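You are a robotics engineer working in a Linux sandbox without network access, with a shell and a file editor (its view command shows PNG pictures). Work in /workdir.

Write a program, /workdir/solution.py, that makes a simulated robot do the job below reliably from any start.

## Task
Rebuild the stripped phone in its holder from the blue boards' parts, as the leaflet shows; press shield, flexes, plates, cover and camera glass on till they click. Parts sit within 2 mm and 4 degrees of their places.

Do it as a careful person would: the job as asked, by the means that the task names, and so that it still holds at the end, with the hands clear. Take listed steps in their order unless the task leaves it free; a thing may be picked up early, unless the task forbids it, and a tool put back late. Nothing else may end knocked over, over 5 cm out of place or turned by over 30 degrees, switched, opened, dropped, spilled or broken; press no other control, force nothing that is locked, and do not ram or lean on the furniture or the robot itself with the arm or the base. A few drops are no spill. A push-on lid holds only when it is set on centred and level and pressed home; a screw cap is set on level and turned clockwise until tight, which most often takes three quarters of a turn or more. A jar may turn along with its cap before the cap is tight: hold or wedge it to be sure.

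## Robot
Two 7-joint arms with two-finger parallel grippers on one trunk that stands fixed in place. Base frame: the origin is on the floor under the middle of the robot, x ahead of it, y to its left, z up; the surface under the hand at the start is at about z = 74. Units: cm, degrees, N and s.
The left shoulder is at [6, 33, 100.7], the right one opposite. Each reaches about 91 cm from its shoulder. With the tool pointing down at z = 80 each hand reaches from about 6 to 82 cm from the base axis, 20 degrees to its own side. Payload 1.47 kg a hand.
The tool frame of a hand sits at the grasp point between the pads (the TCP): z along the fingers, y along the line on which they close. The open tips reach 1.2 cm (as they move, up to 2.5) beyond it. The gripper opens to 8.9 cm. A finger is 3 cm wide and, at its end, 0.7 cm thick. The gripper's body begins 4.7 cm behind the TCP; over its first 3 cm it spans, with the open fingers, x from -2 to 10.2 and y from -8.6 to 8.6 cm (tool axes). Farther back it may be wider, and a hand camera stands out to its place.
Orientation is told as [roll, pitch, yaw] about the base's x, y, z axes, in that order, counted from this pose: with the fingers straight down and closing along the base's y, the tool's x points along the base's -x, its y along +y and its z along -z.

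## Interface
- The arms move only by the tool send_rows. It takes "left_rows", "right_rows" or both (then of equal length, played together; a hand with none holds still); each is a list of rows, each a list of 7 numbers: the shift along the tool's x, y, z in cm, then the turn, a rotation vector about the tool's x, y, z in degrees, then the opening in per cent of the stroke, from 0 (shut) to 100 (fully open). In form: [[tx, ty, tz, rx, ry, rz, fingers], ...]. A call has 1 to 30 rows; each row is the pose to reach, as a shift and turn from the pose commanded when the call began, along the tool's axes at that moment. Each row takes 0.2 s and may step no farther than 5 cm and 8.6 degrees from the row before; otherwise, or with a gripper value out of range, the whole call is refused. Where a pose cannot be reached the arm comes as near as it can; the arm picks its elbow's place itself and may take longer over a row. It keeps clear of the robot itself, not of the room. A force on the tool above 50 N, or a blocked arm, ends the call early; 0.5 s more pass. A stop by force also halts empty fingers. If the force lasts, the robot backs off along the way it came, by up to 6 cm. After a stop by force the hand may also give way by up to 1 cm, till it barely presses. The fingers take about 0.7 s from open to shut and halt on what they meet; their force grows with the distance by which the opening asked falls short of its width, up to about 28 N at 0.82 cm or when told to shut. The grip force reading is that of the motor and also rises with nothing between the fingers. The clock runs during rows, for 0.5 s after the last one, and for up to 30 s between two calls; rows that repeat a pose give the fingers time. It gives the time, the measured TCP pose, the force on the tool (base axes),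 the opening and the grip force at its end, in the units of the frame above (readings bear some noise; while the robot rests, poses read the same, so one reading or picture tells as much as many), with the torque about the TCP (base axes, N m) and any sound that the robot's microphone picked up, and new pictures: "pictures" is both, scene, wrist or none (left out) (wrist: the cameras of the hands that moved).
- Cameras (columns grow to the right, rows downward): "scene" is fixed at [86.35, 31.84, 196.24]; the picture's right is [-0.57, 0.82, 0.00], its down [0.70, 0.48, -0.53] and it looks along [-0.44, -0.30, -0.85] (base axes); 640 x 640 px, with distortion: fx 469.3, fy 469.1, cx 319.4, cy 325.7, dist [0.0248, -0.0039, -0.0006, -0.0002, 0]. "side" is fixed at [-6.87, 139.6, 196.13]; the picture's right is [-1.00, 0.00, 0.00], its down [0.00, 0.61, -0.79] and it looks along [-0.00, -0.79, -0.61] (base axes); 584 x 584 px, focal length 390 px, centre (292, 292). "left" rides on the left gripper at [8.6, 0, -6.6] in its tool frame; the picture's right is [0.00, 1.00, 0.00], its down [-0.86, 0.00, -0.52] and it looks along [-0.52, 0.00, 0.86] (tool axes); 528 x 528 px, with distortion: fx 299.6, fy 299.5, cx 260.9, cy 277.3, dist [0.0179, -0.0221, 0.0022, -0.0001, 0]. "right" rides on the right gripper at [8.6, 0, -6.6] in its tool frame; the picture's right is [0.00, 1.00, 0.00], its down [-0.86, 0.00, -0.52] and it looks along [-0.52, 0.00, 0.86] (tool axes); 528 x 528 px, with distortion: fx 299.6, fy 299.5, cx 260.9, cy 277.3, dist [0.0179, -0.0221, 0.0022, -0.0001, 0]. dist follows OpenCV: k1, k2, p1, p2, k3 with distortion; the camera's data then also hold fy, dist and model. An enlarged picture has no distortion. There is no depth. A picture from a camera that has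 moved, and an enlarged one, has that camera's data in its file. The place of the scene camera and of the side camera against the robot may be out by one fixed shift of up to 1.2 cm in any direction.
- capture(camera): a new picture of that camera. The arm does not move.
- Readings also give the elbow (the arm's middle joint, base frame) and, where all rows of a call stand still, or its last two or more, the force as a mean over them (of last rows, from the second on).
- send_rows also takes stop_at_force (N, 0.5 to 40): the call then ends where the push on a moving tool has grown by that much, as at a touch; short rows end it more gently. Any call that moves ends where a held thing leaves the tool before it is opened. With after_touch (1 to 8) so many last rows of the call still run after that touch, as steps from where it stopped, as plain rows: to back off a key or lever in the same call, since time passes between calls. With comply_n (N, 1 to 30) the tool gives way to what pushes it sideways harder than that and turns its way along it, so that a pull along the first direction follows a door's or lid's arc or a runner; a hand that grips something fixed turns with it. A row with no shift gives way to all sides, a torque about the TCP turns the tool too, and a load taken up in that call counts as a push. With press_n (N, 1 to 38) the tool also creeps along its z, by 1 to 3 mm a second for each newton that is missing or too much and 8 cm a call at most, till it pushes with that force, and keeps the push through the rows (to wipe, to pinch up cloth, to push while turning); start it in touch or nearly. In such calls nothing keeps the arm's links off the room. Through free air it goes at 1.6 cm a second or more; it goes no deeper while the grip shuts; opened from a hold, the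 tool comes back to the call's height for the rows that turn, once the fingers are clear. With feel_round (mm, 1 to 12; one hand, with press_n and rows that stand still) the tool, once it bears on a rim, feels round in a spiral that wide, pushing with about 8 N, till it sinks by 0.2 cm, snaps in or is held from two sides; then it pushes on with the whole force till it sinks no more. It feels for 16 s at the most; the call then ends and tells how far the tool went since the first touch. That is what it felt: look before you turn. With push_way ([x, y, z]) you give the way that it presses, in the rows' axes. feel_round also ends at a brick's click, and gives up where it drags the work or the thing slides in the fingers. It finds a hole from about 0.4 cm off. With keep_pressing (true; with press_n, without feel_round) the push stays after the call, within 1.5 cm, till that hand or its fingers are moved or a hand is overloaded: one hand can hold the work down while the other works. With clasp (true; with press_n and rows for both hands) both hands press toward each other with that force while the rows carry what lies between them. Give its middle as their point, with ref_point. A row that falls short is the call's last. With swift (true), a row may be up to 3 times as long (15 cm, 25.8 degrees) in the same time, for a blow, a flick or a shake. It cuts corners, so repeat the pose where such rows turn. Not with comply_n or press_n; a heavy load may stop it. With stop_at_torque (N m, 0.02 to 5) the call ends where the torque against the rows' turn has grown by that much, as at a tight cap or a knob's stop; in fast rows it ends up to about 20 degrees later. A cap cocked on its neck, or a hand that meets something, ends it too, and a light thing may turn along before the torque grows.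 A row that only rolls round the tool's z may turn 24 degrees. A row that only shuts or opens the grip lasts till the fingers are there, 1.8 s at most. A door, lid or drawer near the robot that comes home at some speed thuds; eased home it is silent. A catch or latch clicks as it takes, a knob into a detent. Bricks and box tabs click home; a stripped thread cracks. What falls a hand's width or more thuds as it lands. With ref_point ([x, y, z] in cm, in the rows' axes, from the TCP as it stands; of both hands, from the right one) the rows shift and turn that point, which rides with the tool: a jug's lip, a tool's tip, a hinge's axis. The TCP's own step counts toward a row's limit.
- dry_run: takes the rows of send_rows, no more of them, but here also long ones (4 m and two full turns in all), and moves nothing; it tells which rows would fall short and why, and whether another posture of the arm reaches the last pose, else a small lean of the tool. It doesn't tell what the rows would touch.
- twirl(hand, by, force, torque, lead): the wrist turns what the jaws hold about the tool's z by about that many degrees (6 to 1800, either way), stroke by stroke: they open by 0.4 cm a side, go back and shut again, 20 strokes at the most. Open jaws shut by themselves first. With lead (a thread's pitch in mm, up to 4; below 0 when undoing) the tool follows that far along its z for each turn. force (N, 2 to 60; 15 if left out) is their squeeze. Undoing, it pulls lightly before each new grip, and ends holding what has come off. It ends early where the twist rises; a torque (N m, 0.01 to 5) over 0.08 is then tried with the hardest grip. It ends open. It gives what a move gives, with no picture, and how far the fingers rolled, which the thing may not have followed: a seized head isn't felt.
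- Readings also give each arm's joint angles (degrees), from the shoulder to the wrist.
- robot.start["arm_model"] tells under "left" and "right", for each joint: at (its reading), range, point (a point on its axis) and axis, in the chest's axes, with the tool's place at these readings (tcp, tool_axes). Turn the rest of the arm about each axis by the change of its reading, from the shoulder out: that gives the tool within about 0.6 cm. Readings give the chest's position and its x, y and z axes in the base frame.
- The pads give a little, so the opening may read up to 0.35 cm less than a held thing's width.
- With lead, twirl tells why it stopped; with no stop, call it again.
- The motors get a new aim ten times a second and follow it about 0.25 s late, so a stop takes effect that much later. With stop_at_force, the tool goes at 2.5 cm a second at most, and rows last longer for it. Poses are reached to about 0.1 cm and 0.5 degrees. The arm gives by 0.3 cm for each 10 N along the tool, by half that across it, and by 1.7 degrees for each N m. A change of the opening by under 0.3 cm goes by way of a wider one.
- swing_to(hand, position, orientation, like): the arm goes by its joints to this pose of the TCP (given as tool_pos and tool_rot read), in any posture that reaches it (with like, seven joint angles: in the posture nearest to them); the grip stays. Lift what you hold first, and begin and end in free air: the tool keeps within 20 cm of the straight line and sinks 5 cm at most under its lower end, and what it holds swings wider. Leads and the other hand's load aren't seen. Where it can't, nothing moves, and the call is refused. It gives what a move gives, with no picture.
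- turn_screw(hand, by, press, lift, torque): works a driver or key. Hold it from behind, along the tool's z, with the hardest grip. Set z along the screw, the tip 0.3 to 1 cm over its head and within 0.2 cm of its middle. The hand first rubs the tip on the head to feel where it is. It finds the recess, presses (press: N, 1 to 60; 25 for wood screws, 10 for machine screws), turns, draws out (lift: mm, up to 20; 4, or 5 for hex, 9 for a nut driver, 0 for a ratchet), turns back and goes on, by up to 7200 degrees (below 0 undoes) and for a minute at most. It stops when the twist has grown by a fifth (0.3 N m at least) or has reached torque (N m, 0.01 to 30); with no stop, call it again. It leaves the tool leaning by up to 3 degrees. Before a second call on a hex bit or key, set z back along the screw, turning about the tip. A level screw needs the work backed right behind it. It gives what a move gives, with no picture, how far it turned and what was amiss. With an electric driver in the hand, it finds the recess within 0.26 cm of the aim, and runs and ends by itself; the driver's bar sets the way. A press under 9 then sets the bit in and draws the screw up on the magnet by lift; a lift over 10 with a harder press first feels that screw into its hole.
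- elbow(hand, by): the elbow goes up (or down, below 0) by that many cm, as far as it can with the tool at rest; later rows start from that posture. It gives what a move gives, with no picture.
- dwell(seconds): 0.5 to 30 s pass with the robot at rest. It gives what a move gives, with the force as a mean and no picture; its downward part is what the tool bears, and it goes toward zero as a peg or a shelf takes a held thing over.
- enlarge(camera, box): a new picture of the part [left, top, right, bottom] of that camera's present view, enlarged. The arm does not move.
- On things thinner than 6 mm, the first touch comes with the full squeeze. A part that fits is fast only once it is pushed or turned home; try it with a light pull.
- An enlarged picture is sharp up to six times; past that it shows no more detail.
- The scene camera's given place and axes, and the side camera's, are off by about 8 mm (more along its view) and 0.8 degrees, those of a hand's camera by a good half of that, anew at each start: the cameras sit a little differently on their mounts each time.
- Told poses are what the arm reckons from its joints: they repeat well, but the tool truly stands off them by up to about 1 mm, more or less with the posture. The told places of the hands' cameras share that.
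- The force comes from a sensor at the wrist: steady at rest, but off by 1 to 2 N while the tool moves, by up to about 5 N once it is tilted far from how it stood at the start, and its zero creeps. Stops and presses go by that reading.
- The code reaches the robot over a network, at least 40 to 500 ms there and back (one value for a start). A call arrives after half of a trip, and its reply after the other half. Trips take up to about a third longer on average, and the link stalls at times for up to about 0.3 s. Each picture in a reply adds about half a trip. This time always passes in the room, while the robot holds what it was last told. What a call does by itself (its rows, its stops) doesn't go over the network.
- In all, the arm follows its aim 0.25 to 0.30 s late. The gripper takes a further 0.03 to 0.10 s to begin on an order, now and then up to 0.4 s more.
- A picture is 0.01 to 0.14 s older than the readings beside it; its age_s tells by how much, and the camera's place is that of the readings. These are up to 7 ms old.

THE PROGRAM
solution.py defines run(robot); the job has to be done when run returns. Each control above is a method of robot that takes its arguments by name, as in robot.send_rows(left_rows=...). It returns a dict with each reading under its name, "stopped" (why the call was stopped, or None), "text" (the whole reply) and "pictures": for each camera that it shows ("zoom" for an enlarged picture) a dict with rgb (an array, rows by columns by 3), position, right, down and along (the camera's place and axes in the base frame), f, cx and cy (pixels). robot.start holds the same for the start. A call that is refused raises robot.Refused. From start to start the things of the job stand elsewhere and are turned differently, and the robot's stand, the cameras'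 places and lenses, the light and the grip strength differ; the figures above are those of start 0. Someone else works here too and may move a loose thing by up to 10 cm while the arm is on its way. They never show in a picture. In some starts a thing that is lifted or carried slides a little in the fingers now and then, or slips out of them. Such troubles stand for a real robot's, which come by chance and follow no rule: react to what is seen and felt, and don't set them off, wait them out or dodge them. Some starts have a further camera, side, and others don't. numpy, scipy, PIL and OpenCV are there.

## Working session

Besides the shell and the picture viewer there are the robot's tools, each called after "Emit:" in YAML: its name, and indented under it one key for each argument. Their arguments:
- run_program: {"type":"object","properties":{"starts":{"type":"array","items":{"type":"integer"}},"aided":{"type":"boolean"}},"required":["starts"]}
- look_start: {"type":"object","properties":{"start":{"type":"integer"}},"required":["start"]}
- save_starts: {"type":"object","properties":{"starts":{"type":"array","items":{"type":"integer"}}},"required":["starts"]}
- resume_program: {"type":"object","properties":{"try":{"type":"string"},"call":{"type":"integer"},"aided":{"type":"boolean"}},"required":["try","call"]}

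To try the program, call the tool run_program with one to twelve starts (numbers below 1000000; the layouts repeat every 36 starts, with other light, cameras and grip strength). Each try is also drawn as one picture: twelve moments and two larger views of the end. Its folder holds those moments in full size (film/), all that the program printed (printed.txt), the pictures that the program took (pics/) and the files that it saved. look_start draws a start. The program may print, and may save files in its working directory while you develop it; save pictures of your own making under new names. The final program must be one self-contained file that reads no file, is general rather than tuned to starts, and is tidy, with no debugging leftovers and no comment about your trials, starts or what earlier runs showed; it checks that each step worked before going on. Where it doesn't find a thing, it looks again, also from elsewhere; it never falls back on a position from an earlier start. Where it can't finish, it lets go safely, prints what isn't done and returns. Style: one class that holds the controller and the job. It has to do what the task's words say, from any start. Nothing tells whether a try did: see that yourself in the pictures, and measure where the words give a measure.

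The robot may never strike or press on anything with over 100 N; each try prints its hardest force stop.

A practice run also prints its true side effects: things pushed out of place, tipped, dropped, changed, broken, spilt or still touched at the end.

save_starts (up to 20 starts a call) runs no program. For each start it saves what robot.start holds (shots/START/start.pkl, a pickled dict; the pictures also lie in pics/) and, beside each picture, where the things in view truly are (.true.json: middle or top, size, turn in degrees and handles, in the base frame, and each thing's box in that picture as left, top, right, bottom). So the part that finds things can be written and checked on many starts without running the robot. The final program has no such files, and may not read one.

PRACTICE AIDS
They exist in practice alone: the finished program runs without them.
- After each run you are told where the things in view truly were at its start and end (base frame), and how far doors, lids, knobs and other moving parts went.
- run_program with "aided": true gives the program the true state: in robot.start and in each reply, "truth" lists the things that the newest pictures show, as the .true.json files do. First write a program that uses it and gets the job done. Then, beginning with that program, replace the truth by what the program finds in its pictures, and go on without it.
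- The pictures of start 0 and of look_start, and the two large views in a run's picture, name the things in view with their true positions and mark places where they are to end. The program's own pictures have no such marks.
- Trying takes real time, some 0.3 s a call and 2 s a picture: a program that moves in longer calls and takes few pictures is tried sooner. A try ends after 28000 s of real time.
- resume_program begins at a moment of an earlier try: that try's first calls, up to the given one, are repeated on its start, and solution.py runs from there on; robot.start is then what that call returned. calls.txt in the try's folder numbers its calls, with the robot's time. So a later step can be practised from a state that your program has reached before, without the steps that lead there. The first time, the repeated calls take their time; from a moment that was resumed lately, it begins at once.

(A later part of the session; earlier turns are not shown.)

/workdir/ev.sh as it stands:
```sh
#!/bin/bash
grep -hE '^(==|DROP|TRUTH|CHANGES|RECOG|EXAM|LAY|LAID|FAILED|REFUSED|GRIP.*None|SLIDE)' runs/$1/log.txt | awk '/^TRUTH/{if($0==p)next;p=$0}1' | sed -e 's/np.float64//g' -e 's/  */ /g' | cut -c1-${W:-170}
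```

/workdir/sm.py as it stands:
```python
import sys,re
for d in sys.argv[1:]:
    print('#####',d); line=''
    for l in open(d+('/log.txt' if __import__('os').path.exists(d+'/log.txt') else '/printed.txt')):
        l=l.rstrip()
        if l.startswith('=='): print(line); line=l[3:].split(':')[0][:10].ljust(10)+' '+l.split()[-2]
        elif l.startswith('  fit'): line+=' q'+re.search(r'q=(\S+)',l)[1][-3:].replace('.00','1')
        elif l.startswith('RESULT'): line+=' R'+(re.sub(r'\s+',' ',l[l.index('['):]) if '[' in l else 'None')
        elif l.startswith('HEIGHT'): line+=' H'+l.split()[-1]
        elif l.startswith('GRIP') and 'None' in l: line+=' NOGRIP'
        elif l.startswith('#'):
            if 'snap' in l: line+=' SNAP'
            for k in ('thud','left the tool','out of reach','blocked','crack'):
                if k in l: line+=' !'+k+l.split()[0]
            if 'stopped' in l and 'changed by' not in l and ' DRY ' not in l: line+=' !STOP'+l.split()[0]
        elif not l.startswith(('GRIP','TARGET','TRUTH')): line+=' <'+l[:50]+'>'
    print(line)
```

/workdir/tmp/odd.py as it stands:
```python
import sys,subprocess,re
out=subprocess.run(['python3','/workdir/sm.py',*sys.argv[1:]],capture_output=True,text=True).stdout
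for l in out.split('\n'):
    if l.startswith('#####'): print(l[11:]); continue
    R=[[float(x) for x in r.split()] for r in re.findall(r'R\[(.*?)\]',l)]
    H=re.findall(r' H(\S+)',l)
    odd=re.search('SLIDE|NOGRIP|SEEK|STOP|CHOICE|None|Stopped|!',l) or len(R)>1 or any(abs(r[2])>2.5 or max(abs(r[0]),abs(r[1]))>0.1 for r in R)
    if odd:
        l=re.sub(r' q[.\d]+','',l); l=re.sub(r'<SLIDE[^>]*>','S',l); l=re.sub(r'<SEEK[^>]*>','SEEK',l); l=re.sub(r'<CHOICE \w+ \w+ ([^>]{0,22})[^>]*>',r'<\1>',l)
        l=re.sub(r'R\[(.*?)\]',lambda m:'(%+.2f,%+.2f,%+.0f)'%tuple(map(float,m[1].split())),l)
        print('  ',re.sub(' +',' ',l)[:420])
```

Emit:
run_program:
  starts: [135,136,137,138,139,140,141,142,143,144,145,146]

```text
start 135: the program ran to its end; ended at 830 s after 539 calls; force stops 0; side effects: none; picture: runs/042_start135/film.png
truly, at the start (base frame, cm): green main board middle [61.9, 18.4, 75.5], turned -80.0 degrees; blue dock board middle [55.4, -22.2, 75.5], turned -86.0 degrees; ear speaker middle [54.3, 18.3, 75.5], turned -80.0 degrees; front camera middle [55.1, 14.1, 75.6], turned -80.0 degrees; main camera middle [55.8, 10.0, 75.7], turned -80.0 degrees; wide camera middle [59.7, 10.7, 75.7], turned -80.0 degrees; speaker box middle [55.8, -27.6, 75.6], turned -86.0 degrees; coin motor middle [56.1, -32.0, 75.5], turned -86.0 degrees; headphone jack middle [56.4, -36.0, 75.6], turned -86.0 degrees; slim battery middle [61.5, -23.2, 75.5], turned -86.0 degrees; charging coil middle [61.5, -33.4, 75.4], turned -86.0 degrees; chip shield middle [63.8, 12.7, 75.3], turned -80.0 degrees; long flex middle [67.2, -24.0, 75.2], turned -86.0 degrees; battery flex middle [66.5, -33.6, 75.2], turned -86.0 degrees; board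 cover plate middle [68.9, 18.9, 75.4], turned -80.0 degrees; dock cover plate middle [71.0, 13.3, 75.4], turned -80.0 degrees
truly, at the end (base frame, cm): green main board middle [68.7, 2.4, 75.8], turned -90.0 degrees; main camera middle [71.4, 4.3, 76.0], turned -90.0 degrees; wide camera middle [71.4, 2.8, 76.0], turned -90.0 degrees; slim battery middle [69.1, -2.3, 75.9], turned -90.0 degrees; charging coil middle [68.1, -3.1, 76.2], turned -90.0 degrees; board cover plate middle [68.7, 3.0, 76.4], turned -89.0 degrees; dock cover plate middle [69.5, -6.8, 76.4], turned -89.0 degrees; purple back cover middle [69.5, -1.5, 76.1], turned -90.0 degrees; camera glass middle [71.4, 3.5, 76.7], turned -90.0 degrees; fingerprint reader middle [59.2, 32.3, 75.5], turned -90.0 degrees; earpiece middle [59.2, 37.3, 75.5], turned -90.0 degrees; stop sleeve middle [63.5, 30.1, 75.3], turned -90.0 degrees; stop sleeve middle [63.5, 34.9, 75.3], turned -90.0 degrees; selfie camera middle [59.2, 42.3, 75.5], turned -90.0 degrees; stop sleeve middle [63.5, 39.7, 75.3], turned -90.0 degrees; thumb nut middle [68.2, 29.5, 75.2], turned -90.0 degrees
The phone is rebuilt.

start 136: the program ran to its end; ended at 686 s after 538 calls; force stops 0; side effects: none; picture: runs/042_start136/film.png
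truly, at the start (base frame, cm): green main board middle [71.9, 23.6, 75.5], turned -88.0 degrees; blue dock board middle [56.4, -9.7, 75.5], turned -101.0 degrees; ear speaker middle [64.4, 24.5, 75.5], turned -88.0 degrees; front camera middle [64.5, 20.3, 75.6], turned -88.0 degrees; main camera middle [64.7, 16.1, 75.7], turned -88.0 degrees; wide camera middle [68.6, 16.3, 75.7], turned -88.0 degrees; speaker box middle [55.3, -15.0, 75.6], turned -101.0 degrees; coin motor middle [54.5, -19.3, 75.5], turned -101.0 degrees; headphone jack middle [53.7, -23.3, 75.6], turned -101.0 degrees; slim battery middle [62.0, -12.3, 75.5], turned -101.0 degrees; charging coil middle [59.3, -22.1, 75.4], turned -101.0 degrees; chip shield middle [73.0, 17.6, 75.3], turned -88.0 degrees; long flex middle [67.4, -14.6, 75.2], turned -101.0 degrees; battery flex middle [64.1, -23.7, 75.2], turned -101.0 degrees; board cover plate middle [78.9, 23.1, 75.4], turned -88.0 degrees; dock cover plate middle [80.2, 17.3, 75.4], turned -88.0 degrees
truly, at the end (base frame, cm): green main board middle [73.7, 7.3, 75.8], turned -90.0 degrees; main camera middle [76.4, 9.2, 76.0], turned -90.0 degrees; wide camera middle [76.4, 7.7, 76.0], turned -90.0 degrees; slim battery middle [74.1, 2.7, 75.9], turned -90.0 degrees; charging coil middle [73.1, 1.9, 76.2], turned -90.0 degrees; long flex middle [74.8, 2.7, 76.0], turned -90.0 degrees; board cover plate middle [73.7, 8.0, 76.4], turned -88.0 degrees; dock cover plate middle [74.5, -1.8, 76.4], turned -90.0 degrees; purple back cover middle [74.5, 3.5, 76.1], turned -90.0 degrees; camera glass middle [76.4, 8.5, 76.7], turned -91.0 degrees; fingerprint reader middle [64.2, 37.3, 75.5], turned -90.0 degrees; stop sleeve middle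 [68.5, 35.1, 75.3], turned -90.0 degrees; earpiece middle [64.2, 42.3, 75.5], turned -90.0 degrees; stop sleeve middle [68.5, 39.9, 75.3], turned -90.0 degrees; large blue parts board middle [66.4, -18.5, 75.0], turned -101.0 degrees; thumb nut middle [73.2, 34.5, 75.2], turned -90.0 degrees
The phone is rebuilt.

start 137: the program ran to its end; ended at 798 s after 565 calls; force stops 0; side effects: none; picture: runs/042_start137/film.png
truly, at the start (base frame, cm): green main board middle [64.9, 24.9, 75.5], turned -83.0 degrees; blue dock board middle [64.5, -10.1, 75.5], turned -104.0 degrees; ear speaker middle [57.4, 25.2, 75.5], turned -83.0 degrees; front camera middle [57.9, 21.0, 75.6], turned -83.0 degrees; main camera middle [58.4, 16.9, 75.7], turned -83.0 degrees; wide camera middle [62.2, 17.3, 75.7], turned -83.0 degrees; speaker box middle [63.2, -15.3, 75.6], turned -104.0 degrees; coin motor middle [62.2, -19.6, 75.5], turned -104.0 degrees; headphone jack middle [61.2, -23.5, 75.6], turned -104.0 degrees; slim battery middle [70.0, -12.9, 75.5], turned -104.0 degrees; charging coil middle [66.9, -22.6, 75.4], turned -104.0 degrees; chip shield middle [66.5, 19.0, 75.3], turned -83.0 degrees; long flex middle [75.2, -15.4, 75.2], turned -104.0 degrees; battery flex middle [71.6, -24.4, 75.2], turned -104.0 degrees; board cover plate middle [72.0, 24.9, 75.4], turned -83.0 degrees; dock cover plate middle [73.7, 19.3, 75.4], turned -83.0 degrees
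truly, at the end (base frame, cm): green main board middle [73.7, 7.3, 75.8], turned -90.0 degrees; main camera middle [76.5, 9.3, 76.0], turned -90.0 degrees; wide camera middle [76.5, 7.7, 76.0], turned -90.0 degrees; slim battery middle [74.2, 2.7, 75.9], turned -90.0 degrees; charging coil middle [73.2, 1.9, 76.2], turned -90.0 degrees; long flex middle [74.8, 2.7, 76.0], turned -91.0 degrees; board cover plate middle [73.8, 8.0, 76.4], turned -89.0 degrees; dock cover plate middle [74.5, -1.8, 76.4], turned -91.0 degrees; purple back cover middle [74.5, 3.5, 76.1], turned -90.0 degrees; camera glass middle [76.5, 8.5, 76.7], turned -90.0 degrees; fingerprint reader middle [64.2, 37.3, 75.5], turned -90.0 degrees; stop sleeve middle [68.5, 35.1, 75.3], turned -90.0 degrees; earpiece middle [64.2, 42.3, 75.5], turned -90.0 degrees; stop sleeve middle [68.5, 39.9, 75.3], turned -90.0 degrees; small blue parts board middle [69.3, 22.4, 74.6], turned -83.0 degrees; thumb nut middle [73.2, 34.5, 75.2], turned -90.0 degrees
The phone is rebuilt.

start 138: the program ran to its end; ended at 833 s after 540 calls; force stops 0; side effects: none; picture: runs/042_start138/film.png
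truly, at the start (base frame, cm): green main board middle [67.4, 29.2, 75.5], turned -84.0 degrees; blue dock board middle [60.4, -5.1, 75.5], turned -112.0 degrees; ear speaker middle [59.8, 29.6, 75.5], turned -84.0 degrees; front camera middle [60.3, 25.4, 75.6], turned -84.0 degrees; main camera middle [60.7, 21.3, 75.7], turned -84.0 degrees; wide camera middle [64.6, 21.6, 75.7], turned -84.0 degrees; speaker box middle [58.4, -10.1, 75.6], turned -112.0 degrees; coin motor middle [56.8, -14.2, 75.5], turned -112.0 degrees; headphone jack middle [55.4, -17.9, 75.6], turned -112.0 degrees; slim battery middle [65.5, -8.6, 75.5], turned -112.0 degrees; charging coil middle [61.1, -17.8, 75.4], turned -112.0 degrees; chip shield middle [68.8, 23.3, 75.3], turned -84.0 degrees; long flex middle [70.4, -11.8, 75.2], turned -112.0 degrees; battery flex middle [65.5, -20.2, 75.2], turned -112.0 degrees; board cover plate middle [74.5, 29.1, 75.4], turned -84.0 degrees; dock cover plate middle [76.0, 23.4, 75.4], turned -84.0 degrees
truly, at the end (base frame, cm): green main board middle [73.7, 12.4, 75.8], turned -91.0 degrees; main camera middle [76.5, 14.3, 76.0], turned -90.0 degrees; wide camera middle [76.5, 12.8, 76.0], turned -90.0 degrees; slim battery middle [74.1, 7.7, 75.9], turned -90.0 degrees; charging coil middle [73.2, 6.9, 76.2], turned -90.0 degrees; board cover plate middle [73.7, 13.0, 76.4], turned -88.0 degrees; dock cover plate middle [74.5, 3.2, 76.4], turned -90.0 degrees; purple back cover middle [74.5, 8.5, 76.1], turned -90.0 degrees; camera glass middle [76.4, 13.5, 76.7], turned -90.0 degrees; fingerprint reader middle [64.2, 42.3, 75.5], turned -90.0 degrees; stop sleeve middle [68.5, 40.1, 75.3], turned -90.0 degrees; small blue parts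 board middle [71.7, 26.6, 74.6], turned -84.0 degrees; earpiece middle [64.2, 47.3, 75.5], turned -90.0 degrees; stop sleeve middle [68.5, 44.9, 75.3], turned -90.0 degrees; thumb nut middle [73.2, 39.5, 75.2], turned -90.0 degrees; large blue parts board middle [68.7, -15.5, 75.0], turned -112.0 degrees
The phone is rebuilt.

start 139: the program ran to its end; ended at 808 s after 632 calls; force stops 0; side effects: none; picture: runs/042_start139/film.png
truly, at the start (base frame, cm): green main board middle [65.3, 31.3, 75.5], turned -88.0 degrees; blue dock board middle [52.7, -9.7, 75.5], turned -98.0 degrees; ear speaker middle [57.7, 32.2, 75.5], turned -88.0 degrees; front camera middle [57.9, 28.0, 75.6], turned -88.0 degrees; main camera middle [58.1, 23.8, 75.7], turned -88.0 degrees; wide camera middle [62.0, 23.9, 75.7], turned -88.0 degrees; speaker box middle [52.0, -15.0, 75.6], turned -98.0 degrees; coin motor middle [51.4, -19.4, 75.5], turned -98.0 degrees; headphone jack middle [50.8, -23.4, 75.6], turned -98.0 degrees; slim battery middle [58.4, -11.9, 75.5], turned -98.0 degrees; charging coil middle [56.4, -21.9, 75.4], turned -98.0 degrees; chip shield middle [66.3, 25.3, 75.3], turned -88.0 degrees; long flex middle [63.9, -13.9, 75.2], turned -98.0 degrees; battery flex middle [61.2, -23.2, 75.2], turned -98.0 degrees; board cover plate middle [72.3, 30.7, 75.4], turned -88.0 degrees; dock cover plate middle [73.5, 25.0, 75.4], turned -88.0 degrees
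truly, at the end (base frame, cm): green main board middle [68.8, 12.4, 75.8], turned -90.0 degrees; main camera middle [71.5, 14.3, 76.0], turned -90.0 degrees; wide camera middle [71.5, 12.8, 76.0], turned -90.0 degrees; slim battery middle [69.2, 7.7, 75.9], turned -90.0 degrees; charging coil middle [68.2, 7.0, 76.2], turned -90.0 degrees; long flex middle [69.8, 7.7, 76.0], turned -90.0 degrees; board cover plate middle [68.8, 13.0, 76.4], turned -89.0 degrees; dock cover plate middle [69.5, 3.2, 76.4], turned -90.0 degrees; purple back cover middle [69.5, 8.5, 76.1], turned -90.0 degrees; camera glass middle [71.5, 13.5, 76.7], turned -89.0 degrees; fingerprint reader middle [59.2, 42.3, 75.5], turned -90.0 degrees; stop sleeve middle [63.5, 40.1, 75.3], turned -90.0 degrees; large blue parts board middle [63.2, -17.8, 75.0], turned -98.0 degrees; small blue parts board middle [69.4, 28.4, 74.6], turned -88.0 degrees; thumb nut middle [68.2, 39.5, 75.2], turned -90.0 degrees; stop sleeve middle [63.5, 44.9, 75.3], turned -90.0 degrees
The phone is rebuilt.

start 140: the program ran to its end; ended at 718 s after 565 calls; force stops 0; side effects: none; picture: runs/042_start140/film.png
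truly, at the start (base frame, cm): green main board middle [66.3, 29.6, 75.5], turned -84.0 degrees; blue dock board middle [54.7, -11.4, 75.5], turned -89.0 degrees; ear speaker middle [58.7, 30.0, 75.5], turned -84.0 degrees; front camera middle [59.2, 25.9, 75.6], turned -84.0 degrees; main camera middle [59.6, 21.7, 75.7], turned -84.0 degrees; wide camera middle [63.5, 22.1, 75.7], turned -84.0 degrees; speaker box middle [54.8, -16.8, 75.6], turned -89.0 degrees; coin motor middle [54.8, -21.2, 75.5], turned -89.0 degrees; headphone jack middle [54.9, -25.2, 75.6], turned -89.0 degrees; slim battery middle [60.7, -12.7, 75.5], turned -89.0 degrees; charging coil middle [60.2, -22.9, 75.4], turned -89.0 degrees; chip shield middle [67.7, 23.8, 75.3], turned -84.0 degrees; long flex middle [66.4, -13.8, 75.2], turned -89.0 degrees; battery flex middle [65.2, -23.4, 75.2], turned -89.0 degrees; board cover plate middle [73.4, 29.6, 75.4], turned -84.0 degrees; dock cover plate middle [75.0, 23.9, 75.4], turned -84.0 degrees
truly, at the end (base frame, cm): green main board middle [68.7, 12.3, 75.8], turned -90.0 degrees; main camera middle [71.4, 14.2, 76.0], turned -90.0 degrees; wide camera middle [71.4, 12.7, 76.0], turned -90.0 degrees; slim battery middle [69.2, 7.7, 75.9], turned -90.0 degrees; board cover plate middle [68.7, 12.9, 76.4], turned -89.0 degrees; dock cover plate middle [69.5, 3.2, 76.4], turned -90.0 degrees; purple back cover middle [69.5, 8.5, 76.1], turned -90.0 degrees; camera glass middle [71.4, 13.5, 76.7], turned -89.0 degrees; fingerprint reader middle [59.2, 42.3, 75.5], turned -90.0 degrees; stop sleeve middle [63.5, 40.1, 75.3], turned -90.0 degrees; thumb nut middle [68.2, 39.5, 75.2], turned -90.0 degrees; stop sleeve middle [63.5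, 44.9, 75.3], turned -90.0 degrees; earpiece middle [59.2, 47.3, 75.5], turned -90.0 degrees; small blue parts board middle [70.6, 27.1, 74.6], turned -84.0 degrees; large blue parts board middle [66.3, -17.8, 75.0], turned -89.0 degrees; thumb nut middle [68.2, 44.7, 75.2], turned -90.0 degrees
The phone is rebuilt.

start 141: the program ran to its end; ended at 352 s after 201 calls; force stops 0; side effects: none; picture: runs/042_start141/film.png
truly, at the start (base frame, cm): green main board middle [65.7, 31.2, 75.5], turned -86.0 degrees; blue dock board middle [57.4, -11.0, 75.5], turned -97.0 degrees; main camera middle [58.8, 23.5, 75.7], turned -86.0 degrees; wide camera middle [62.7, 23.8, 75.7], turned -86.0 degrees; speaker box middle [56.8, -16.3, 75.6], turned -97.0 degrees; coin motor middle [56.3, -20.7, 75.5], turned -97.0 degrees; headphone jack middle [55.8, -24.7, 75.6], turned -97.0 degrees; slim battery middle [63.2, -13.1, 75.5], turned -97.0 degrees; charging coil middle [61.3, -23.1, 75.4], turned -97.0 degrees; chip shield middle [67.0, 25.3, 75.3], turned -86.0 degrees; long flex middle [68.7, -14.9, 75.2], turned -97.0 degrees; battery flex middle [66.2, -24.3, 75.2], turned -97.0 degrees; board cover plate middle [72.8, 30.9, 75.4], turned -86.0 degrees; dock cover plate middle [74.2, 25.2, 75.4], turned -86.0 degrees; purple back cover middle [76.4, -19.9, 75.8], turned -97.0 degrees; camera glass middle [80.4, 29.3, 75.5], turned -86.0 degrees
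truly, at the end (base frame, cm): green main board middle [68.7, 12.4, 75.8], turned -90.0 degrees; blue dock board middle [43.6, 3.5, 74.2], turned 180.0 degrees; ear speaker middle [58.2, 31.8, 75.5], turned -86.0 degrees; front camera middle [58.5, 27.7, 75.6], turned -86.0 degrees; main camera middle [58.8, 23.5, 75.7], turned -86.0 degrees; wide camera middle [62.7, 23.8, 75.7], turned -86.0 degrees; speaker box middle [56.8, -16.3, 75.6], turned -97.0 degrees; coin motor middle [56.3, -20.7, 75.5], turned -97.0 degrees; headphone jack middle [55.8, -24.7, 75.6], turned -97.0 degrees; slim battery middle [63.2, -13.1, 75.5], turned -97.0 degrees; charging coil middle [61.3, -23.1, 75.4], turned -97.0 degrees; chip shield middle [67.0, 25.3, 75.3], turned -86.0 degrees; long flex middle [68.7, -14.9, 75.2], turned -97.0 degrees; battery flex middle [66.2, -24.3, 75.2], turned -97.0 degrees; board cover plate middle [72.8, 30.9, 75.4], turned -86.0 degrees; dock cover plate middle [74.2, 25.2, 75.4], turned -86.0 degrees
Stopped: the dock board is not found lying where it can be gripped
Not fitted: dock board, front camera, ear speaker, wide camera, main camera, coin motor, headphone jack, speaker box, battery, chip shield, battery flex, long flex, charging coil, dock plate, board plate, back cover, camera glass

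start 142: the program ran to its end; ended at 876 s after 660 calls; force stops 0; side effects: none; picture: runs/042_start142/film.png
truly, at the start (base frame, cm): green main board middle [63.3, 20.2, 75.5], turned -83.0 degrees; blue dock board middle [55.6, -19.7, 75.5], turned -88.0 degrees; ear speaker middle [55.7, 20.5, 75.5], turned -83.0 degrees; front camera middle [56.2, 16.3, 75.6], turned -83.0 degrees; main camera middle [56.7, 12.2, 75.7], turned -83.0 degrees; wide camera middle [60.5, 12.6, 75.7], turned -83.0 degrees; speaker box middle [55.8, -25.1, 75.6], turned -88.0 degrees; coin motor middle [56.0, -29.5, 75.5], turned -88.0 degrees; headphone jack middle [56.2, -33.5, 75.6], turned -88.0 degrees; slim battery middle [61.7, -20.8, 75.5], turned -88.0 degrees; charging coil middle [61.4, -31.0, 75.4], turned -88.0 degrees; chip shield middle [64.8, 14.3, 75.3], turned -83.0 degrees; long flex middle [67.4, -21.8, 75.2], turned -88.0 degrees; battery flex middle [66.4, -31.4, 75.2], turned -88.0 degrees; board cover plate middle [70.3, 20.2, 75.4], turned -83.0 degrees; dock cover plate middle [72.0, 14.6, 75.4], turned -83.0 degrees
truly, at the end (base frame, cm): green main board middle [68.8, 2.4, 75.8], turned -90.0 degrees; main camera middle [71.5, 4.3, 76.0], turned -90.0 degrees; wide camera middle [71.5, 2.8, 76.0], turned -90.0 degrees; slim battery middle [69.2, -2.3, 75.9], turned -90.0 degrees; board cover plate middle [68.8, 3.0, 76.4], turned -90.0 degrees; dock cover plate middle [69.5, -6.8, 76.4], turned -90.0 degrees; purple back cover middle [69.5, -1.5, 76.1], turned -90.0 degrees; camera glass middle [71.5, 3.5, 76.7], turned -87.0 degrees; fingerprint reader middle [59.2, 32.3, 75.5], turned -90.0 degrees; earpiece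 middle [59.2, 37.3, 75.5], turned -90.0 degrees; stop sleeve middle [63.5, 30.1, 75.3], turned -90.0 degrees; stop sleeve middle [63.5, 34.9, 75.3], turned -90.0 degrees; selfie camera middle [59.2, 42.3, 75.5], turned -90.0 degrees; stop sleeve middle [63.5, 39.7, 75.3], turned -90.0 degrees; thumb nut middle [68.2, 29.5, 75.2], turned -90.0 degrees; thumb nut middle [68.2, 34.7, 75.2], turned -90.0 degrees
The phone is rebuilt.

start 143: the program ran to its end; ended at 659 s after 539 calls; force stops 0; side effects: none; picture: runs/042_start143/film.png
truly, at the start (base frame, cm): green main board middle [60.1, 29.8, 75.5], turned -86.0 degrees; blue dock board middle [48.8, -9.3, 75.5], turned -86.0 degrees; ear speaker middle [52.6, 30.5, 75.5], turned -86.0 degrees; front camera middle [52.8, 26.3, 75.6], turned -86.0 degrees; main camera middle [53.1, 22.1, 75.7], turned -86.0 degrees; wide camera middle [57.0, 22.4, 75.7], turned -86.0 degrees; speaker box middle [49.2, -14.7, 75.6], turned -86.0 degrees; coin motor middle [49.5, -19.1, 75.5], turned -86.0 degrees; headphone jack middle [49.7, -23.1, 75.6], turned -86.0 degrees; slim battery middle [54.9, -10.3, 75.5], turned -86.0 degrees; charging coil middle [54.9, -20.5, 75.4], turned -86.0 degrees; chip shield middle [61.3, 23.9, 75.3], turned -86.0 degrees; long flex middle [60.6, -11.1, 75.2], turned -86.0 degrees; battery flex middle [59.9, -20.8, 75.2], turned -86.0 degrees; board cover plate middle [67.2, 29.5, 75.4], turned -86.0 degrees; dock cover plate middle [68.6, 23.8, 75.4], turned -86.0 degrees
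truly, at the end (base frame, cm): main camera middle [71.5, 14.2, 76.0], turned -90.0 degrees; wide camera middle [71.5, 12.8, 76.0], turned -90.0 degrees; slim battery middle [69.1, 7.7, 75.9], turned -90.0 degrees; charging coil middle [68.2, 6.9, 76.2], turned -90.0 degrees; long flex middle [69.8, 7.7, 76.0], turned -90.0 degrees; dock cover plate middle [69.5, 3.2, 76.4], turned -90.0 degrees; purple back cover middle [69.5, 8.5, 76.1], turned -90.0 degrees; camera glass middle [71.4, 13.5, 76.7], turned -90.0 degrees; small blue parts board middle [64.3, 27.1, 74.6], turned -86.0 degrees; fingerprint reader middle [59.2, 42.3, 75.5], turned -90.0 degrees; stop sleeve middle [63.5, 40.1, 75.3], turned -90.0 degrees; thumb nut middle [68.2, 39.5, 75.2], turned -90.0 degrees; large blue parts board middle [60.7, -15.1, 75.0], turned -86.0 degrees; stop sleeve middle [63.5, 44.9, 75.3], turned -90.0 degrees; earpiece middle [59.2, 47.3, 75.5], turned -90.0 degrees; thumb nut middle [68.2, 44.7, 75.2], turned -90.0 degrees
The phone is rebuilt.

start 144: the program ran to its end; ended at 1149 s after 754 calls; force stops 1, the hardest at 68 N; side effects: none; picture: runs/042_start144/film.png
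truly, at the start (base frame, cm): green main board middle [60.7, 19.8, 75.5], turned -83.0 degrees; blue dock board middle [62.3, -21.3, 75.5], turned -78.0 degrees; ear speaker middle [53.1, 20.0, 75.5], turned -83.0 degrees; front camera middle [53.6, 15.9, 75.6], turned -83.0 degrees; main camera middle [54.1, 11.7, 75.7], turned -83.0 degrees; wide camera middle [58.0, 12.2, 75.7], turned -83.0 degrees; speaker box middle [63.4, -26.6, 75.6], turned -78.0 degrees; coin motor middle [64.2, -30.9, 75.5], turned -78.0 degrees; headphone jack middle [65.1, -34.8, 75.6], turned -78.0 degrees; slim battery middle [68.4, -21.4, 75.5], turned -78.0 degrees; charging coil middle [69.8, -31.5, 75.4], turned -78.0 degrees; chip shield middle [62.2, 13.9, 75.3], turned -83.0 degrees; long flex middle [74.2, -21.4, 75.2], turned -78.0 degrees; battery flex middle [74.8, -31.1, 75.2], turned -78.0 degrees; board cover plate middle [67.7, 19.8, 75.4], turned -83.0 degrees; dock cover plate middle [69.4, 14.2, 75.4], turned -83.0 degrees
truly, at the end (base frame, cm): green main board middle [73.7, 2.4, 75.8], turned -90.0 degrees; blue dock board middle [74.5, -6.7, 75.9], turned -90.0 degrees; ear speaker middle [74.2, 4.1, 76.1], turned 90.0 degrees; front camera middle [72.4, 4.5, 75.9], turned -90.0 degrees; main camera middle [80.5, 2.1, 74.6], turned 64.0 degrees; wide camera middle [76.2, 4.5, 76.1], turned 25.0 degrees; speaker box middle [63.4, -26.6, 75.6], turned -78.0 degrees; coin motor middle [64.2, -30.9, 75.5], turned -78.0 degrees; headphone jack middle [65.1, -34.8, 75.6], turned -78.0 degrees; slim battery middle [68.4, -21.4, 75.5], turned -78.0 degrees; charging coil middle [69.8, -31.5, 75.4], turned -78.0 degrees; chip shield middle [62.2, 13.9, 75.3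], turned -83.0 degrees; long flex middle [74.2, -21.4, 75.2], turned -78.0 degrees; battery flex middle [74.8, -31.1, 75.2], turned -78.0 degrees; board cover plate middle [67.7, 19.8, 75.4], turned -83.0 degrees; dock cover plate middle [69.4, 14.2, 75.4], turned -83.0 degrees
Stopped: the main camera does not go home
Not fitted: main camera, coin motor, headphone jack, speaker box, battery, chip shield, battery flex, long flex, charging coil, dock plate, board plate, back cover, camera glass

start 145: the program ran to its end; ended at 724 s after 585 calls; force stops 0; side effects: none; picture: runs/042_start145/film.png
truly, at the start (base frame, cm): green main board middle [66.5, 30.6, 75.5], turned -85.0 degrees; blue dock board middle [58.2, -6.2, 75.5], turned -116.0 degrees; ear speaker middle [58.9, 31.2, 75.5], turned -85.0 degrees; front camera middle [59.3, 27.0, 75.6], turned -85.0 degrees; main camera middle [59.6, 22.8, 75.7], turned -85.0 degrees; wide camera middle [63.5, 23.1, 75.7], turned -85.0 degrees; speaker box middle [55.8, -11.1, 75.6], turned -116.0 degrees; coin motor middle [53.8, -15.0, 75.5], turned -116.0 degrees; headphone jack middle [52.1, -18.6, 75.6], turned -116.0 degrees; slim battery middle [63.0, -10.1, 75.5], turned -116.0 degrees; charging coil middle [57.8, -19.0, 75.4], turned -116.0 degrees; chip shield middle [67.8, 24.7, 75.3], turned -85.0 degrees; long flex middle [67.5, -13.8, 75.2], turned -116.0 degrees; battery flex middle [62.0, -21.7, 75.2], turned -116.0 degrees; board cover plate middle [73.6, 30.3, 75.4], turned -85.0 degrees; dock cover plate middle [75.0, 24.6, 75.4], turned -85.0 degrees
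truly, at the end (base frame, cm): green main board middle [68.7, 12.3, 75.8], turned -90.0 degrees; main camera middle [71.4, 14.2, 76.0], turned -90.0 degrees; wide camera middle [71.5, 12.7, 76.0], turned -90.0 degrees; slim battery middle [69.1, 7.7, 75.9], turned -90.0 degrees; board cover plate middle [68.7, 13.0, 76.4], turned -90.0 degrees; dock cover plate middle [69.5, 3.2, 76.4], turned -90.0 degrees; purple back cover middle [69.5, 8.5, 76.1], turned -90.0 degrees; camera glass middle [71.4, 13.5, 76.7], turned -89.0 degrees; fingerprint reader middle [59.2, 42.3, 75.5], turned -90.0 degrees; stop sleeve middle [63.5, 40.1, 75.3], turned -90.0 degrees; thumb nut middle [68.2, 39.5, 75.2], turned -90.0 degrees; stop sleeve middle [63.5, 44.9, 75.3], turned -90.0 degrees; earpiece middle [59.2, 47.3, 75.5], turned -90.0 degrees; small blue parts board middle [70.7, 27.9, 74.6], turned -85.0 degrees; large blue parts board middle [65.6, -17.2, 75.0], turned -116.0 degrees; thumb nut middle [68.2, 44.7, 75.2], turned -90.0 degrees
The phone is rebuilt.

start 146: the program ran to its end; ended at 998 s after 635 calls; force stops 0; side effects: none; picture: runs/042_start146/film.png
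truly, at the start (base frame, cm): green main board middle [64.6, 31.4, 75.5], turned -89.0 degrees; blue dock board middle [59.8, -10.6, 75.5], turned -83.0 degrees; ear speaker middle [57.1, 32.5, 75.5], turned -89.0 degrees; front camera middle [57.1, 28.3, 75.6], turned -89.0 degrees; main camera middle [57.2, 24.1, 75.7], turned -89.0 degrees; wide camera middle [61.1, 24.1, 75.7], turned -89.0 degrees; speaker box middle [60.5, -16.0, 75.6], turned -83.0 degrees; coin motor middle [61.0, -20.4, 75.5], turned -83.0 degrees; headphone jack middle [61.5, -24.3, 75.6], turned -83.0 degrees; slim battery middle [65.9, -11.3, 75.5], turned -83.0 degrees; charging coil middle [66.5, -21.5, 75.4], turned -83.0 degrees; chip shield middle [65.5, 25.4, 75.3], turned -89.0 degrees; long flex middle [71.7, -11.8, 75.2], turned -83.0 degrees; battery flex middle [71.5, -21.5, 75.2], turned -83.0 degrees; board cover plate middle [71.6, 30.7, 75.4], turned -89.0 degrees; dock cover plate middle [72.7, 24.9, 75.4], turned -89.0 degrees
truly, at the end (base frame, cm): green main board middle [73.7, 12.4, 75.8], turned -90.0 degrees; main camera middle [76.4, 14.3, 76.0], turned -90.0 degrees; wide camera middle [76.4, 12.8, 76.0], turned -90.0 degrees; slim battery middle [74.2, 7.7, 75.9], turned -90.0 degrees; board cover plate middle [73.7, 13.0, 76.4], turned -89.0 degrees; dock cover plate middle [74.5, 3.2, 76.4], turned -90.0 degrees; purple back cover middle [74.5, 8.5, 76.1], turned -90.0 degrees; camera glass middle [76.4, 13.5, 76.7], turned -89.0 degrees; fingerprint reader middle [64.2, 42.3, 75.5], turned -90.0 degrees; small blue parts board middle [68.6, 28.5, 74.6], turned -89.0 degrees; stop sleeve middle [68.5, 40.1, 75.3], turned -90.0 degrees; earpiece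 middle [64.2, 47.3, 75.5], turned -90.0 degrees; stop sleeve middle [68.5, 44.9, 75.3], turned -90.0 degrees; thumb nut middle [73.2, 39.5, 75.2], turned -90.0 degrees; large blue parts board middle [72.0, -15.8, 75.0], turned -83.0 degrees; thumb nut middle [73.2, 44.7, 75.2], turned -90.0 degrees
The phone is rebuilt.
```

```bash
cd /workdir; python3 tmp/odd.py runs/042_* | cut -c1-220; for s in 141 144; do echo "--- $s"; W=150 ./ev.sh 042_start$s | grep -v '^RECOG' | tail -n +2; done
```

```text
042_start135
   review 298 (-0.04,+0.00,+0) (-0.03,+0.04,-0) (+0.00,+0.04,+0)
   review 416 (+0.03,-0.07,-0) (+0.03,-0.06,-0) (+0.03,-0.03,+0) (+0.04,-0.02,+1) (+0.04,-0.03,+1)
   review 477 (+0.00,-0.06,+1) (+0.00,-0.08,+0) (+0.00,+0.01,-0)
042_start136
   review 298 (-0.02,+0.02,-0) (-0.01,+0.05,-0) (-0.01,+0.06,+0)
   chip shiel 304 (+0.12,+0.03,+0) SNAP H0.039
   review 415 (+0.05,-0.04,-0) (+0.05,-0.04,-0) (+0.08,-0.06,-0) (+0.06,-0.04,+0) (+0.10,-0.03,+1)
   review 476 (+0.06,-0.07,+0) (+0.05,-0.07,+0) (-0.04,-0.02,+0)
042_start137
   review 298 (-0.00,-0.00,+0) (-0.02,+0.01,-1) (+0.04,+0.06,-0)
   long flex 358 !left the tool#371 !STOP#371 NOGRIP <CHANGES c078 []> H-0.025 <usual room 0.83 strain> (-0.03,+0.03,-0) H0.015 SNAP H0.014
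   review 435 (-0.02,-0.03,-1) (-0.05,-0.04,-0) (-0.03,-0.02,-0) (-0.02,-0.06,+1) (-0.01,-0.01,+1)
   review 503 (+0.04,-0.08,+0) (+0.03,-0.09,-0) (-0.02,-0.01,-0)
042_start138
   review 299 (-0.03,+0.05,+0) (-0.02,+0.03,+0) (-0.00,+0.06,-0)
   review 417 (-0.01,-0.06,-1) (+0.02,-0.04,-0) (-0.04,-0.07,+0) (+0.00,-0.03,+1) (-0.01,-0.02,+1)
   review 478 (-0.01,-0.02,+0) (+0.01,-0.02,-0) (-0.04,+0.01,+0)
042_start139
   front came 97 NOGRIP !left the tool#112 !STOP#112 <CHANGES c020 [([56.8, 28.0], 0.74), ([57.7, 28.3],> <RECOGNISE r021_front_camera [56.8 28. ] [([57.0, 2> <EXAMINED front camera 0.77 [57.26 28.07 74.91] -95> <usual r
   review 383 (-0.01,+0.04,-0) (+0.02,+0.06,-0) (+0.03,+0.06,+0)
   charging c 476 (-0.10,-0.03,-0) S H0.059 (-0.01,-0.01,-0) H0.046
   review 509 (+0.02,-0.01,-0) (+0.03,+0.02,-0) (+0.05,-0.01,-0) (+0.02,-0.05,+1) (+0.07,-0.00,+0)
   review 570 (+0.05,+0.01,-0) (+0.00,+0.01,-0) (-0.03,+0.04,-0)
042_start140
   ear speake 126 (+0.02,+0.01,-0) H0.083 S H0.06 (-0.03,+0.00,-0) H0.058
   speaker bo 264 (+0.04,+0.04,+0) HNone S HNone (+0.06,-0.04,+1) H0.016
   review 325 (-0.02,+0.02,+0) (+0.00,+0.05,-0) (+0.02,+0.04,+0)
   review 442 (-0.01,-0.03,-0) (-0.02,+0.01,+0) (+0.05,+0.03,-0) (+0.02,-0.01,+1) (+0.06,-0.01,+1)
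   review 503 (+0.01,+0.01,-0) (+0.00,-0.00,+0) (-0.08,+0.09,-0)
042_start141
   dock board 71 !left the tool#86 !STOP#86 <CHANGES c015 [([65.2, -3.2], 0.8), ([57.6, -10.7],> <RECOGNISE r016_dock_board [65.2 -3.2] [([65.8, -3.> <EXAMINED dock board 0.98 [65.77 -3.17 74.41] 137 1> <usual room 0.24 
042_start142
   review 299 (-0.01,+0.01,+0) (-0.02,+0.03,-1) (+0.01,+0.07,-0)
   battery fl 332 !left the tool#347 !STOP#347 <CHANGES c069 [([66.2, -27.6], 0.81), ([66.5, -31.5> <RECOGNISE r070_battery_flex [ 66.2 -27.6] [([66.4,> <EXAMINED battery flex 1.0 [ 66.4 -27.99 74.84] -> <(-90, [0.0, 0.0
   review 537 (+0.02,-0.02,-0) (+0.04,-0.01,-0) (+0.04,-0.01,-0) (+0.01,-0.02,+1) (+0.03,-0.00,+1)
   review 598 (+0.05,-0.01,-0) (+0.05,-0.01,-0) (-0.01,+0.06,+0)
   camera gla 631 (+0.01,-0.09,+3) SNAP H0.088 <The phone is rebuilt.>
042_start143
   review 299 (+0.01,+0.01,-0) (+0.02,+0.03,-0) (+0.09,+0.05,-0)
   review 416 (+0.02,-0.01,-0) (-0.00,+0.03,-0) (+0.06,+0.00,-0) (+0.03,-0.02,+1) (+0.06,-0.01,+1)
   review 477 (-0.03,+0.04,-0) (+0.00,+0.03,-0) (-0.07,+0.10,-0)
042_start144
   ear speake 123 (+0.01,-0.09,-0) S H0.13 (-0.00,-0.00,+0) H0.048
   main camer 182 !out of reach#200 !out of reach#201 (-0.04,-0.03,-6) S H0.11 (-0.04,-0.09,-6) S H-0.003 (+0.05,+0.05,-0) !STOP#221 H-0.614 S H0.072 (+1.45,+0.08,+0) <CHANGES c056 [([76.2, 8.3], 0.78), ([76.9, 4.6], 0> 
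042_start145
   main board 46 !left the tool#59 !STOP#59 <CHANGES c010 [([66.8, 25.6], 0.79), ([66.2, 30.5],> <RECOGNISE r011_main_board [66.8 25.6] [([67.2, 26.> <EXAMINED main board 0.95 [67.16 25.93 75.08] -85 2> <(90, [0.0, 0.0, 
   review 345 (+0.03,+0.03,-0) (+0.05,+0.05,-0) (+0.05,+0.04,+0)
   review 462 (-0.00,-0.03,-0) (-0.01,-0.01,-0) (-0.05,-0.01,-0) (-0.05,-0.04,+1) (+0.01,-0.02,+0)
   review 523 (+0.06,-0.03,-1) (+0.05,-0.03,+0) (+0.09,+0.02,+0)
042_start146
   main board 46 !left the tool#59 !STOP#59 <CHANGES c010 [([64.8, 31.4], 0.79), ([70.8, 18.4],> <RECOGNISE r011_main_board [70.8 18.4] [([71.4, 18.> <EXAMINED main board 0.82 [71.37 18.23 74.03] -89 0> H-0.023 <(-90, [-
   dock board 140 (-0.09,+0.02,+0) S H-0.028 (+0.03,-0.00,-1) H0.005
   review 376 (+0.01,+0.05,+0) (-0.04,+0.04,-0) (+0.01,+0.05,-0)
   review 494 (-0.01,-0.03,-0) (+0.01,-0.04,+1) (+0.05,-0.06,+0) (+0.04,-0.03,+1) (+0.02,-0.02,+0)
   review 555 (-0.03,-0.01,-0) (-0.03,+0.02,+0) (+0.01,+0.06,+0)
   camera gla 588 (-0.01,-0.08,+4) <usual room 0.12 strain> (+0.02,-0.01,+0) SNAP H0.066 <The phone is rebuilt.>
--- 141
== dock board: state 71 t=104.3
CHANGES c015 [([65.2, -3.2], 0.8), ([57.6, -10.7], 0.62)]
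EXAMINED dock board 0.98 [65.77 -3.17 74.41] 137 173 cpu 13
LAY dock board overturned ((1.6000000000000005), (2.3000000000000003)) heading -43 tilt 7 grip [ 0. 0. -0.1 0. 0. 0. ] to 0 0
LAID True
CHANGES c019 [([43.9, 3.1], 0.81), ([57.5, -10.9], 0.63)]
EXAMINED dock board 0.75 [43.61 3.55 74.18] 0 3 cpu 14
CHANGES c036 [([68.9, 12.8], 0.88), ([44.0, 3.2], 0.81), ([57.6, -10.8], 0.62), ([53.2, 20.4], 0.38)]
EXAMINED dock board 0.73 [43.6 3.56 74.24] 0 4 cpu 14
CHANGES c043 [([68.8, 12.5], 0.89), ([65.7, 31.3], 0.88), ([44.0, 4.1], 0.86), ([58.4, -9.4], 0.33)]
EXAMINED dock board 0.74 [43.59 3.54 74.27] 0 4 cpu 14
== end: state 201 t=352.0
--- 144
== dock board: state 70 t=108.3
== front camera: state 96 t=145.7
== ear speaker: state 123 t=183.3
SLIDE ear speaker
== wide camera: state 156 t=231.6
== main camera: state 182 t=269.4
SLIDE main camera
SLIDE main camera
SLIDE main camera
CHANGES c056 [([76.2, 8.3], 0.78), ([76.9, 4.6], 0.74), ([76.9, 2.7], 0.72), ([54.3, 11.7], 0.59)]
EXAMINED main camera 0.7 [76.2 4.53 76.39] -39 150 cpu 7
LAY main camera overturned ((1.3000000000000003), (1.3000000000000003)) heading -45 tilt 30 grip [ 0. -0.3 0.1 0. 0. 0. ] to 0 0
GRIP main camera None
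LAID False
CHANGES c059 [([76.1, 8.1], 0.76), ([76.8, 4.4], 0.76), ([76.8, 2.6], 0.71), ([54.3, 11.6], 0.59), ([75.0, 4.4], 0.54), ([52.2, 26.6], 0.48)]
EXAMINED main camera 0.69 [76.17 4.39 76.57] -49 164 cpu 7
EXAMINED main camera 0 cpu 7
EXAMINED main camera 0.75 [76.61 8.27 74.03] -83 0 cpu 7
LAY main camera upright (1.3, 1.3) heading 7 tilt 0 grip [ -0.5 -0. 0.4 0. 0. -90. ] to 35 0
LAID True
CHANGES c072 [([57.3, -1.4], 0.84), ([76.8, 4.5], 0.75), ([76.9, 2.7], 0.71), ([54.2, 11.6], 0.6), ([74.9, 4.4], 0.52), ([52.4, 26.7], 0.45)]
EXAMINED main camera 0.81 [57.32 -1.72 74.02] -57 0 cpu 4
CHANGES c089 [([81.7, 3.7], 0.84), ([76.9, 4.3], 0.77), ([77.0, 2.6], 0.73), ([54.3, 11.6], 0.6), ([75.1, 4.4], 0.51), ([52.2, 26.7], 0.46)]
EXAMINED main camera 0.71 [76.41 4.4 76.47] -58 180 cpu 3
LAY main camera overturned ((1.3), (1.3)) heading 32 tilt 0 grip [0. 0. 0.1 0. 0. 0. ] to 0 0
GRIP main camera None
LAID False
CHANGES c096 [([81.5, 3.8], 0.83), ([76.8, 4.5], 0.76), ([76.8, 2.7], 0.72), ([54.2, 11.7], 0.6), ([75.0, 4.5], 0.49), ([52.3, 26.7], 0.44)]
EXAMINED main camera 0.73 [76.15 4.35 76.49] -60 176 cpu 6
LAY main camera overturned ((1.3), (1.3)) heading 30 tilt 4 grip [0. 0. 0.1 0. 0. 0. ] to 0 0
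GRIP main camera None
LAID False
CHANGES c103 [([81.6, 3.7], 0.83), ([76.8, 4.3], 0.76), ([76.9, 2.6], 0.7), ([54.3, 11.6], 0.6), ([75.0, 4.3], 0.5)]
EXAMINED main camera 0.68 [76.13 4.37 76.71] -63 165 cpu 4
EXAMINED main camera 0 cpu 4
EXAMINED main camera 0.78 [82.24 3.76 73.97] -117 0 cpu 3
CHANGES c122 [([76.8, 4.4], 0.76), ([76.9, 2.7], 0.74), ([79.4, 2.1], 0.72), ([54.3, 11.7], 0.6), ([52.5, 26.8], 0.55), ([54.6, 25.8], 0.55)]
EXAMINED main camera 0.71 [76.08 4.4 76.84] -158 155 cpu 4
LAY main camera overturned ((1.3000000000000003), (1.3000000000000003)) heading 24 tilt 25 grip [ 0. 0. 0.1 -15.7 15.7 -89. ] to 35 0
GRIP main camera None
LAID False
CHANGES c129 [([76.8, 4.4], 0.75), ([76.8, 2.7], 0.72), ([79.3, 2.1], 0.71), ([54.2, 11.7], 0.59), ([75.0, 4.5], 0.49)]
EXAMINED main camera 0.69 [76.32 4.42 76.58] -65 180 cpu 4
EXAMINED main camera 0 cpu 4
EXAMINED main camera 0.74 [79.69 1.97 74.63] -105 180 cpu 4
LAY main camera overturned ((1.3), (1.3)) heading -15 tilt 0 grip [ 0. 0. 0.1 -20. 0. 0. ] to 0 0
LAID True
CHANGES c135 [([48.7, 4.0], 0.83), ([76.8, 4.5], 0.75), ([76.8, 2.7], 0.72), ([54.2, 11.7], 0.59), ([75.0, 4.5], 0.5), ([52.1, 26.7], 0.34)]
EXAMINED main camera 0.79 [48.49 3.84 74.75] -90 180 cpu 4
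LAY main camera overturned ((1.3), (1.3)) heading 0 tilt 0 grip [-0. -0. 0.1 21. -0. 0. ] to 0 80
LAID True
CHANGES c139 [([76.8, 4.5], 0.75), ([49.5, 3.7], 0.74), ([76.8, 2.7], 0.73), ([54.3, 11.7], 0.59), ([75.0, 4.5], 0.51), ([52.4, 26.8], 0.47)]
EXAMINED main camera 0.92 [48.49 3.83 74.76] -91 90 cpu 4
LAY main camera overturned ((1.3), (0.6000000000000003)) heading -1 tilt 0 grip [ 0. -0. 0.4 21. 0. 0. ] to 0 80
LAID True
CHANGES c143 [([76.8, 4.4], 0.76), ([76.8, 2.7], 0.73), ([52.3, 26.8], 0.61), ([54.7, 25.7], 0.6), ([54.3, 11.6], 0.6), ([36.9, 31.3], 0.6)]
EXAMINED main camera 0.91 [49.46 3.81 74.88] -89 180 cpu 4
LAY main camera overturned ((1.3), (1.3)) heading 1 tilt 0 grip [-0. -0. 0.1 21. -0. -0. ] to 0 80
LAID True
CHANGES c147 [([76.8, 4.4], 0.76), ([76.9, 2.6], 0.72), ([49.4, 3.6], 0.7), ([54.2, 11.6], 0.6), ([52.3, 26.6], 0.55), ([36.8, 31.5], 0.54)]
EXAMINED main camera 0.82 [49.2 3.83 74.77] -91 90 cpu 4
LAY main camera overturned ((1.3), (0.6000000000000003)) heading -1 tilt 0 grip [-0. -0. 0.4 21. -0. -0. ] to 0 80
LAID True
CHANGES c151 [([49.5, 3.7], 0.84), ([76.8, 4.4], 0.76), ([76.8, 2.6], 0.72), ([54.3, 11.6], 0.59), ([75.0, 4.5], 0.52), ([52.2, 26.9], 0.43)]
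EXAMINED main camera 0.86 [49.14 3.56 74.09] -93 10 cpu 4
LAY main camera upright (1.3, 1.3) heading -3 tilt 10 grip [ 0. -0.5 0.4 0. 0. 0. ] to 0 0
LAID True
CHANGES c165 [([79.7, 2.2], 0.81), ([76.8, 4.4], 0.76), ([76.9, 2.6], 0.74), ([54.3, 11.6], 0.6), ([75.0, 4.4], 0.5), ([52.6, 26.7], 0.47)]
EXAMINED main camera 0.73 [76.13 4.34 76.53] -66 173 cpu 4
LAY main camera overturned ((1.3), (1.3)) heading 24 tilt 7 grip [0. 0. 0.1 0. 0. 0. ] to 0 0
GRIP main camera None
LAID False
== end: state 754 t=1149.0
```

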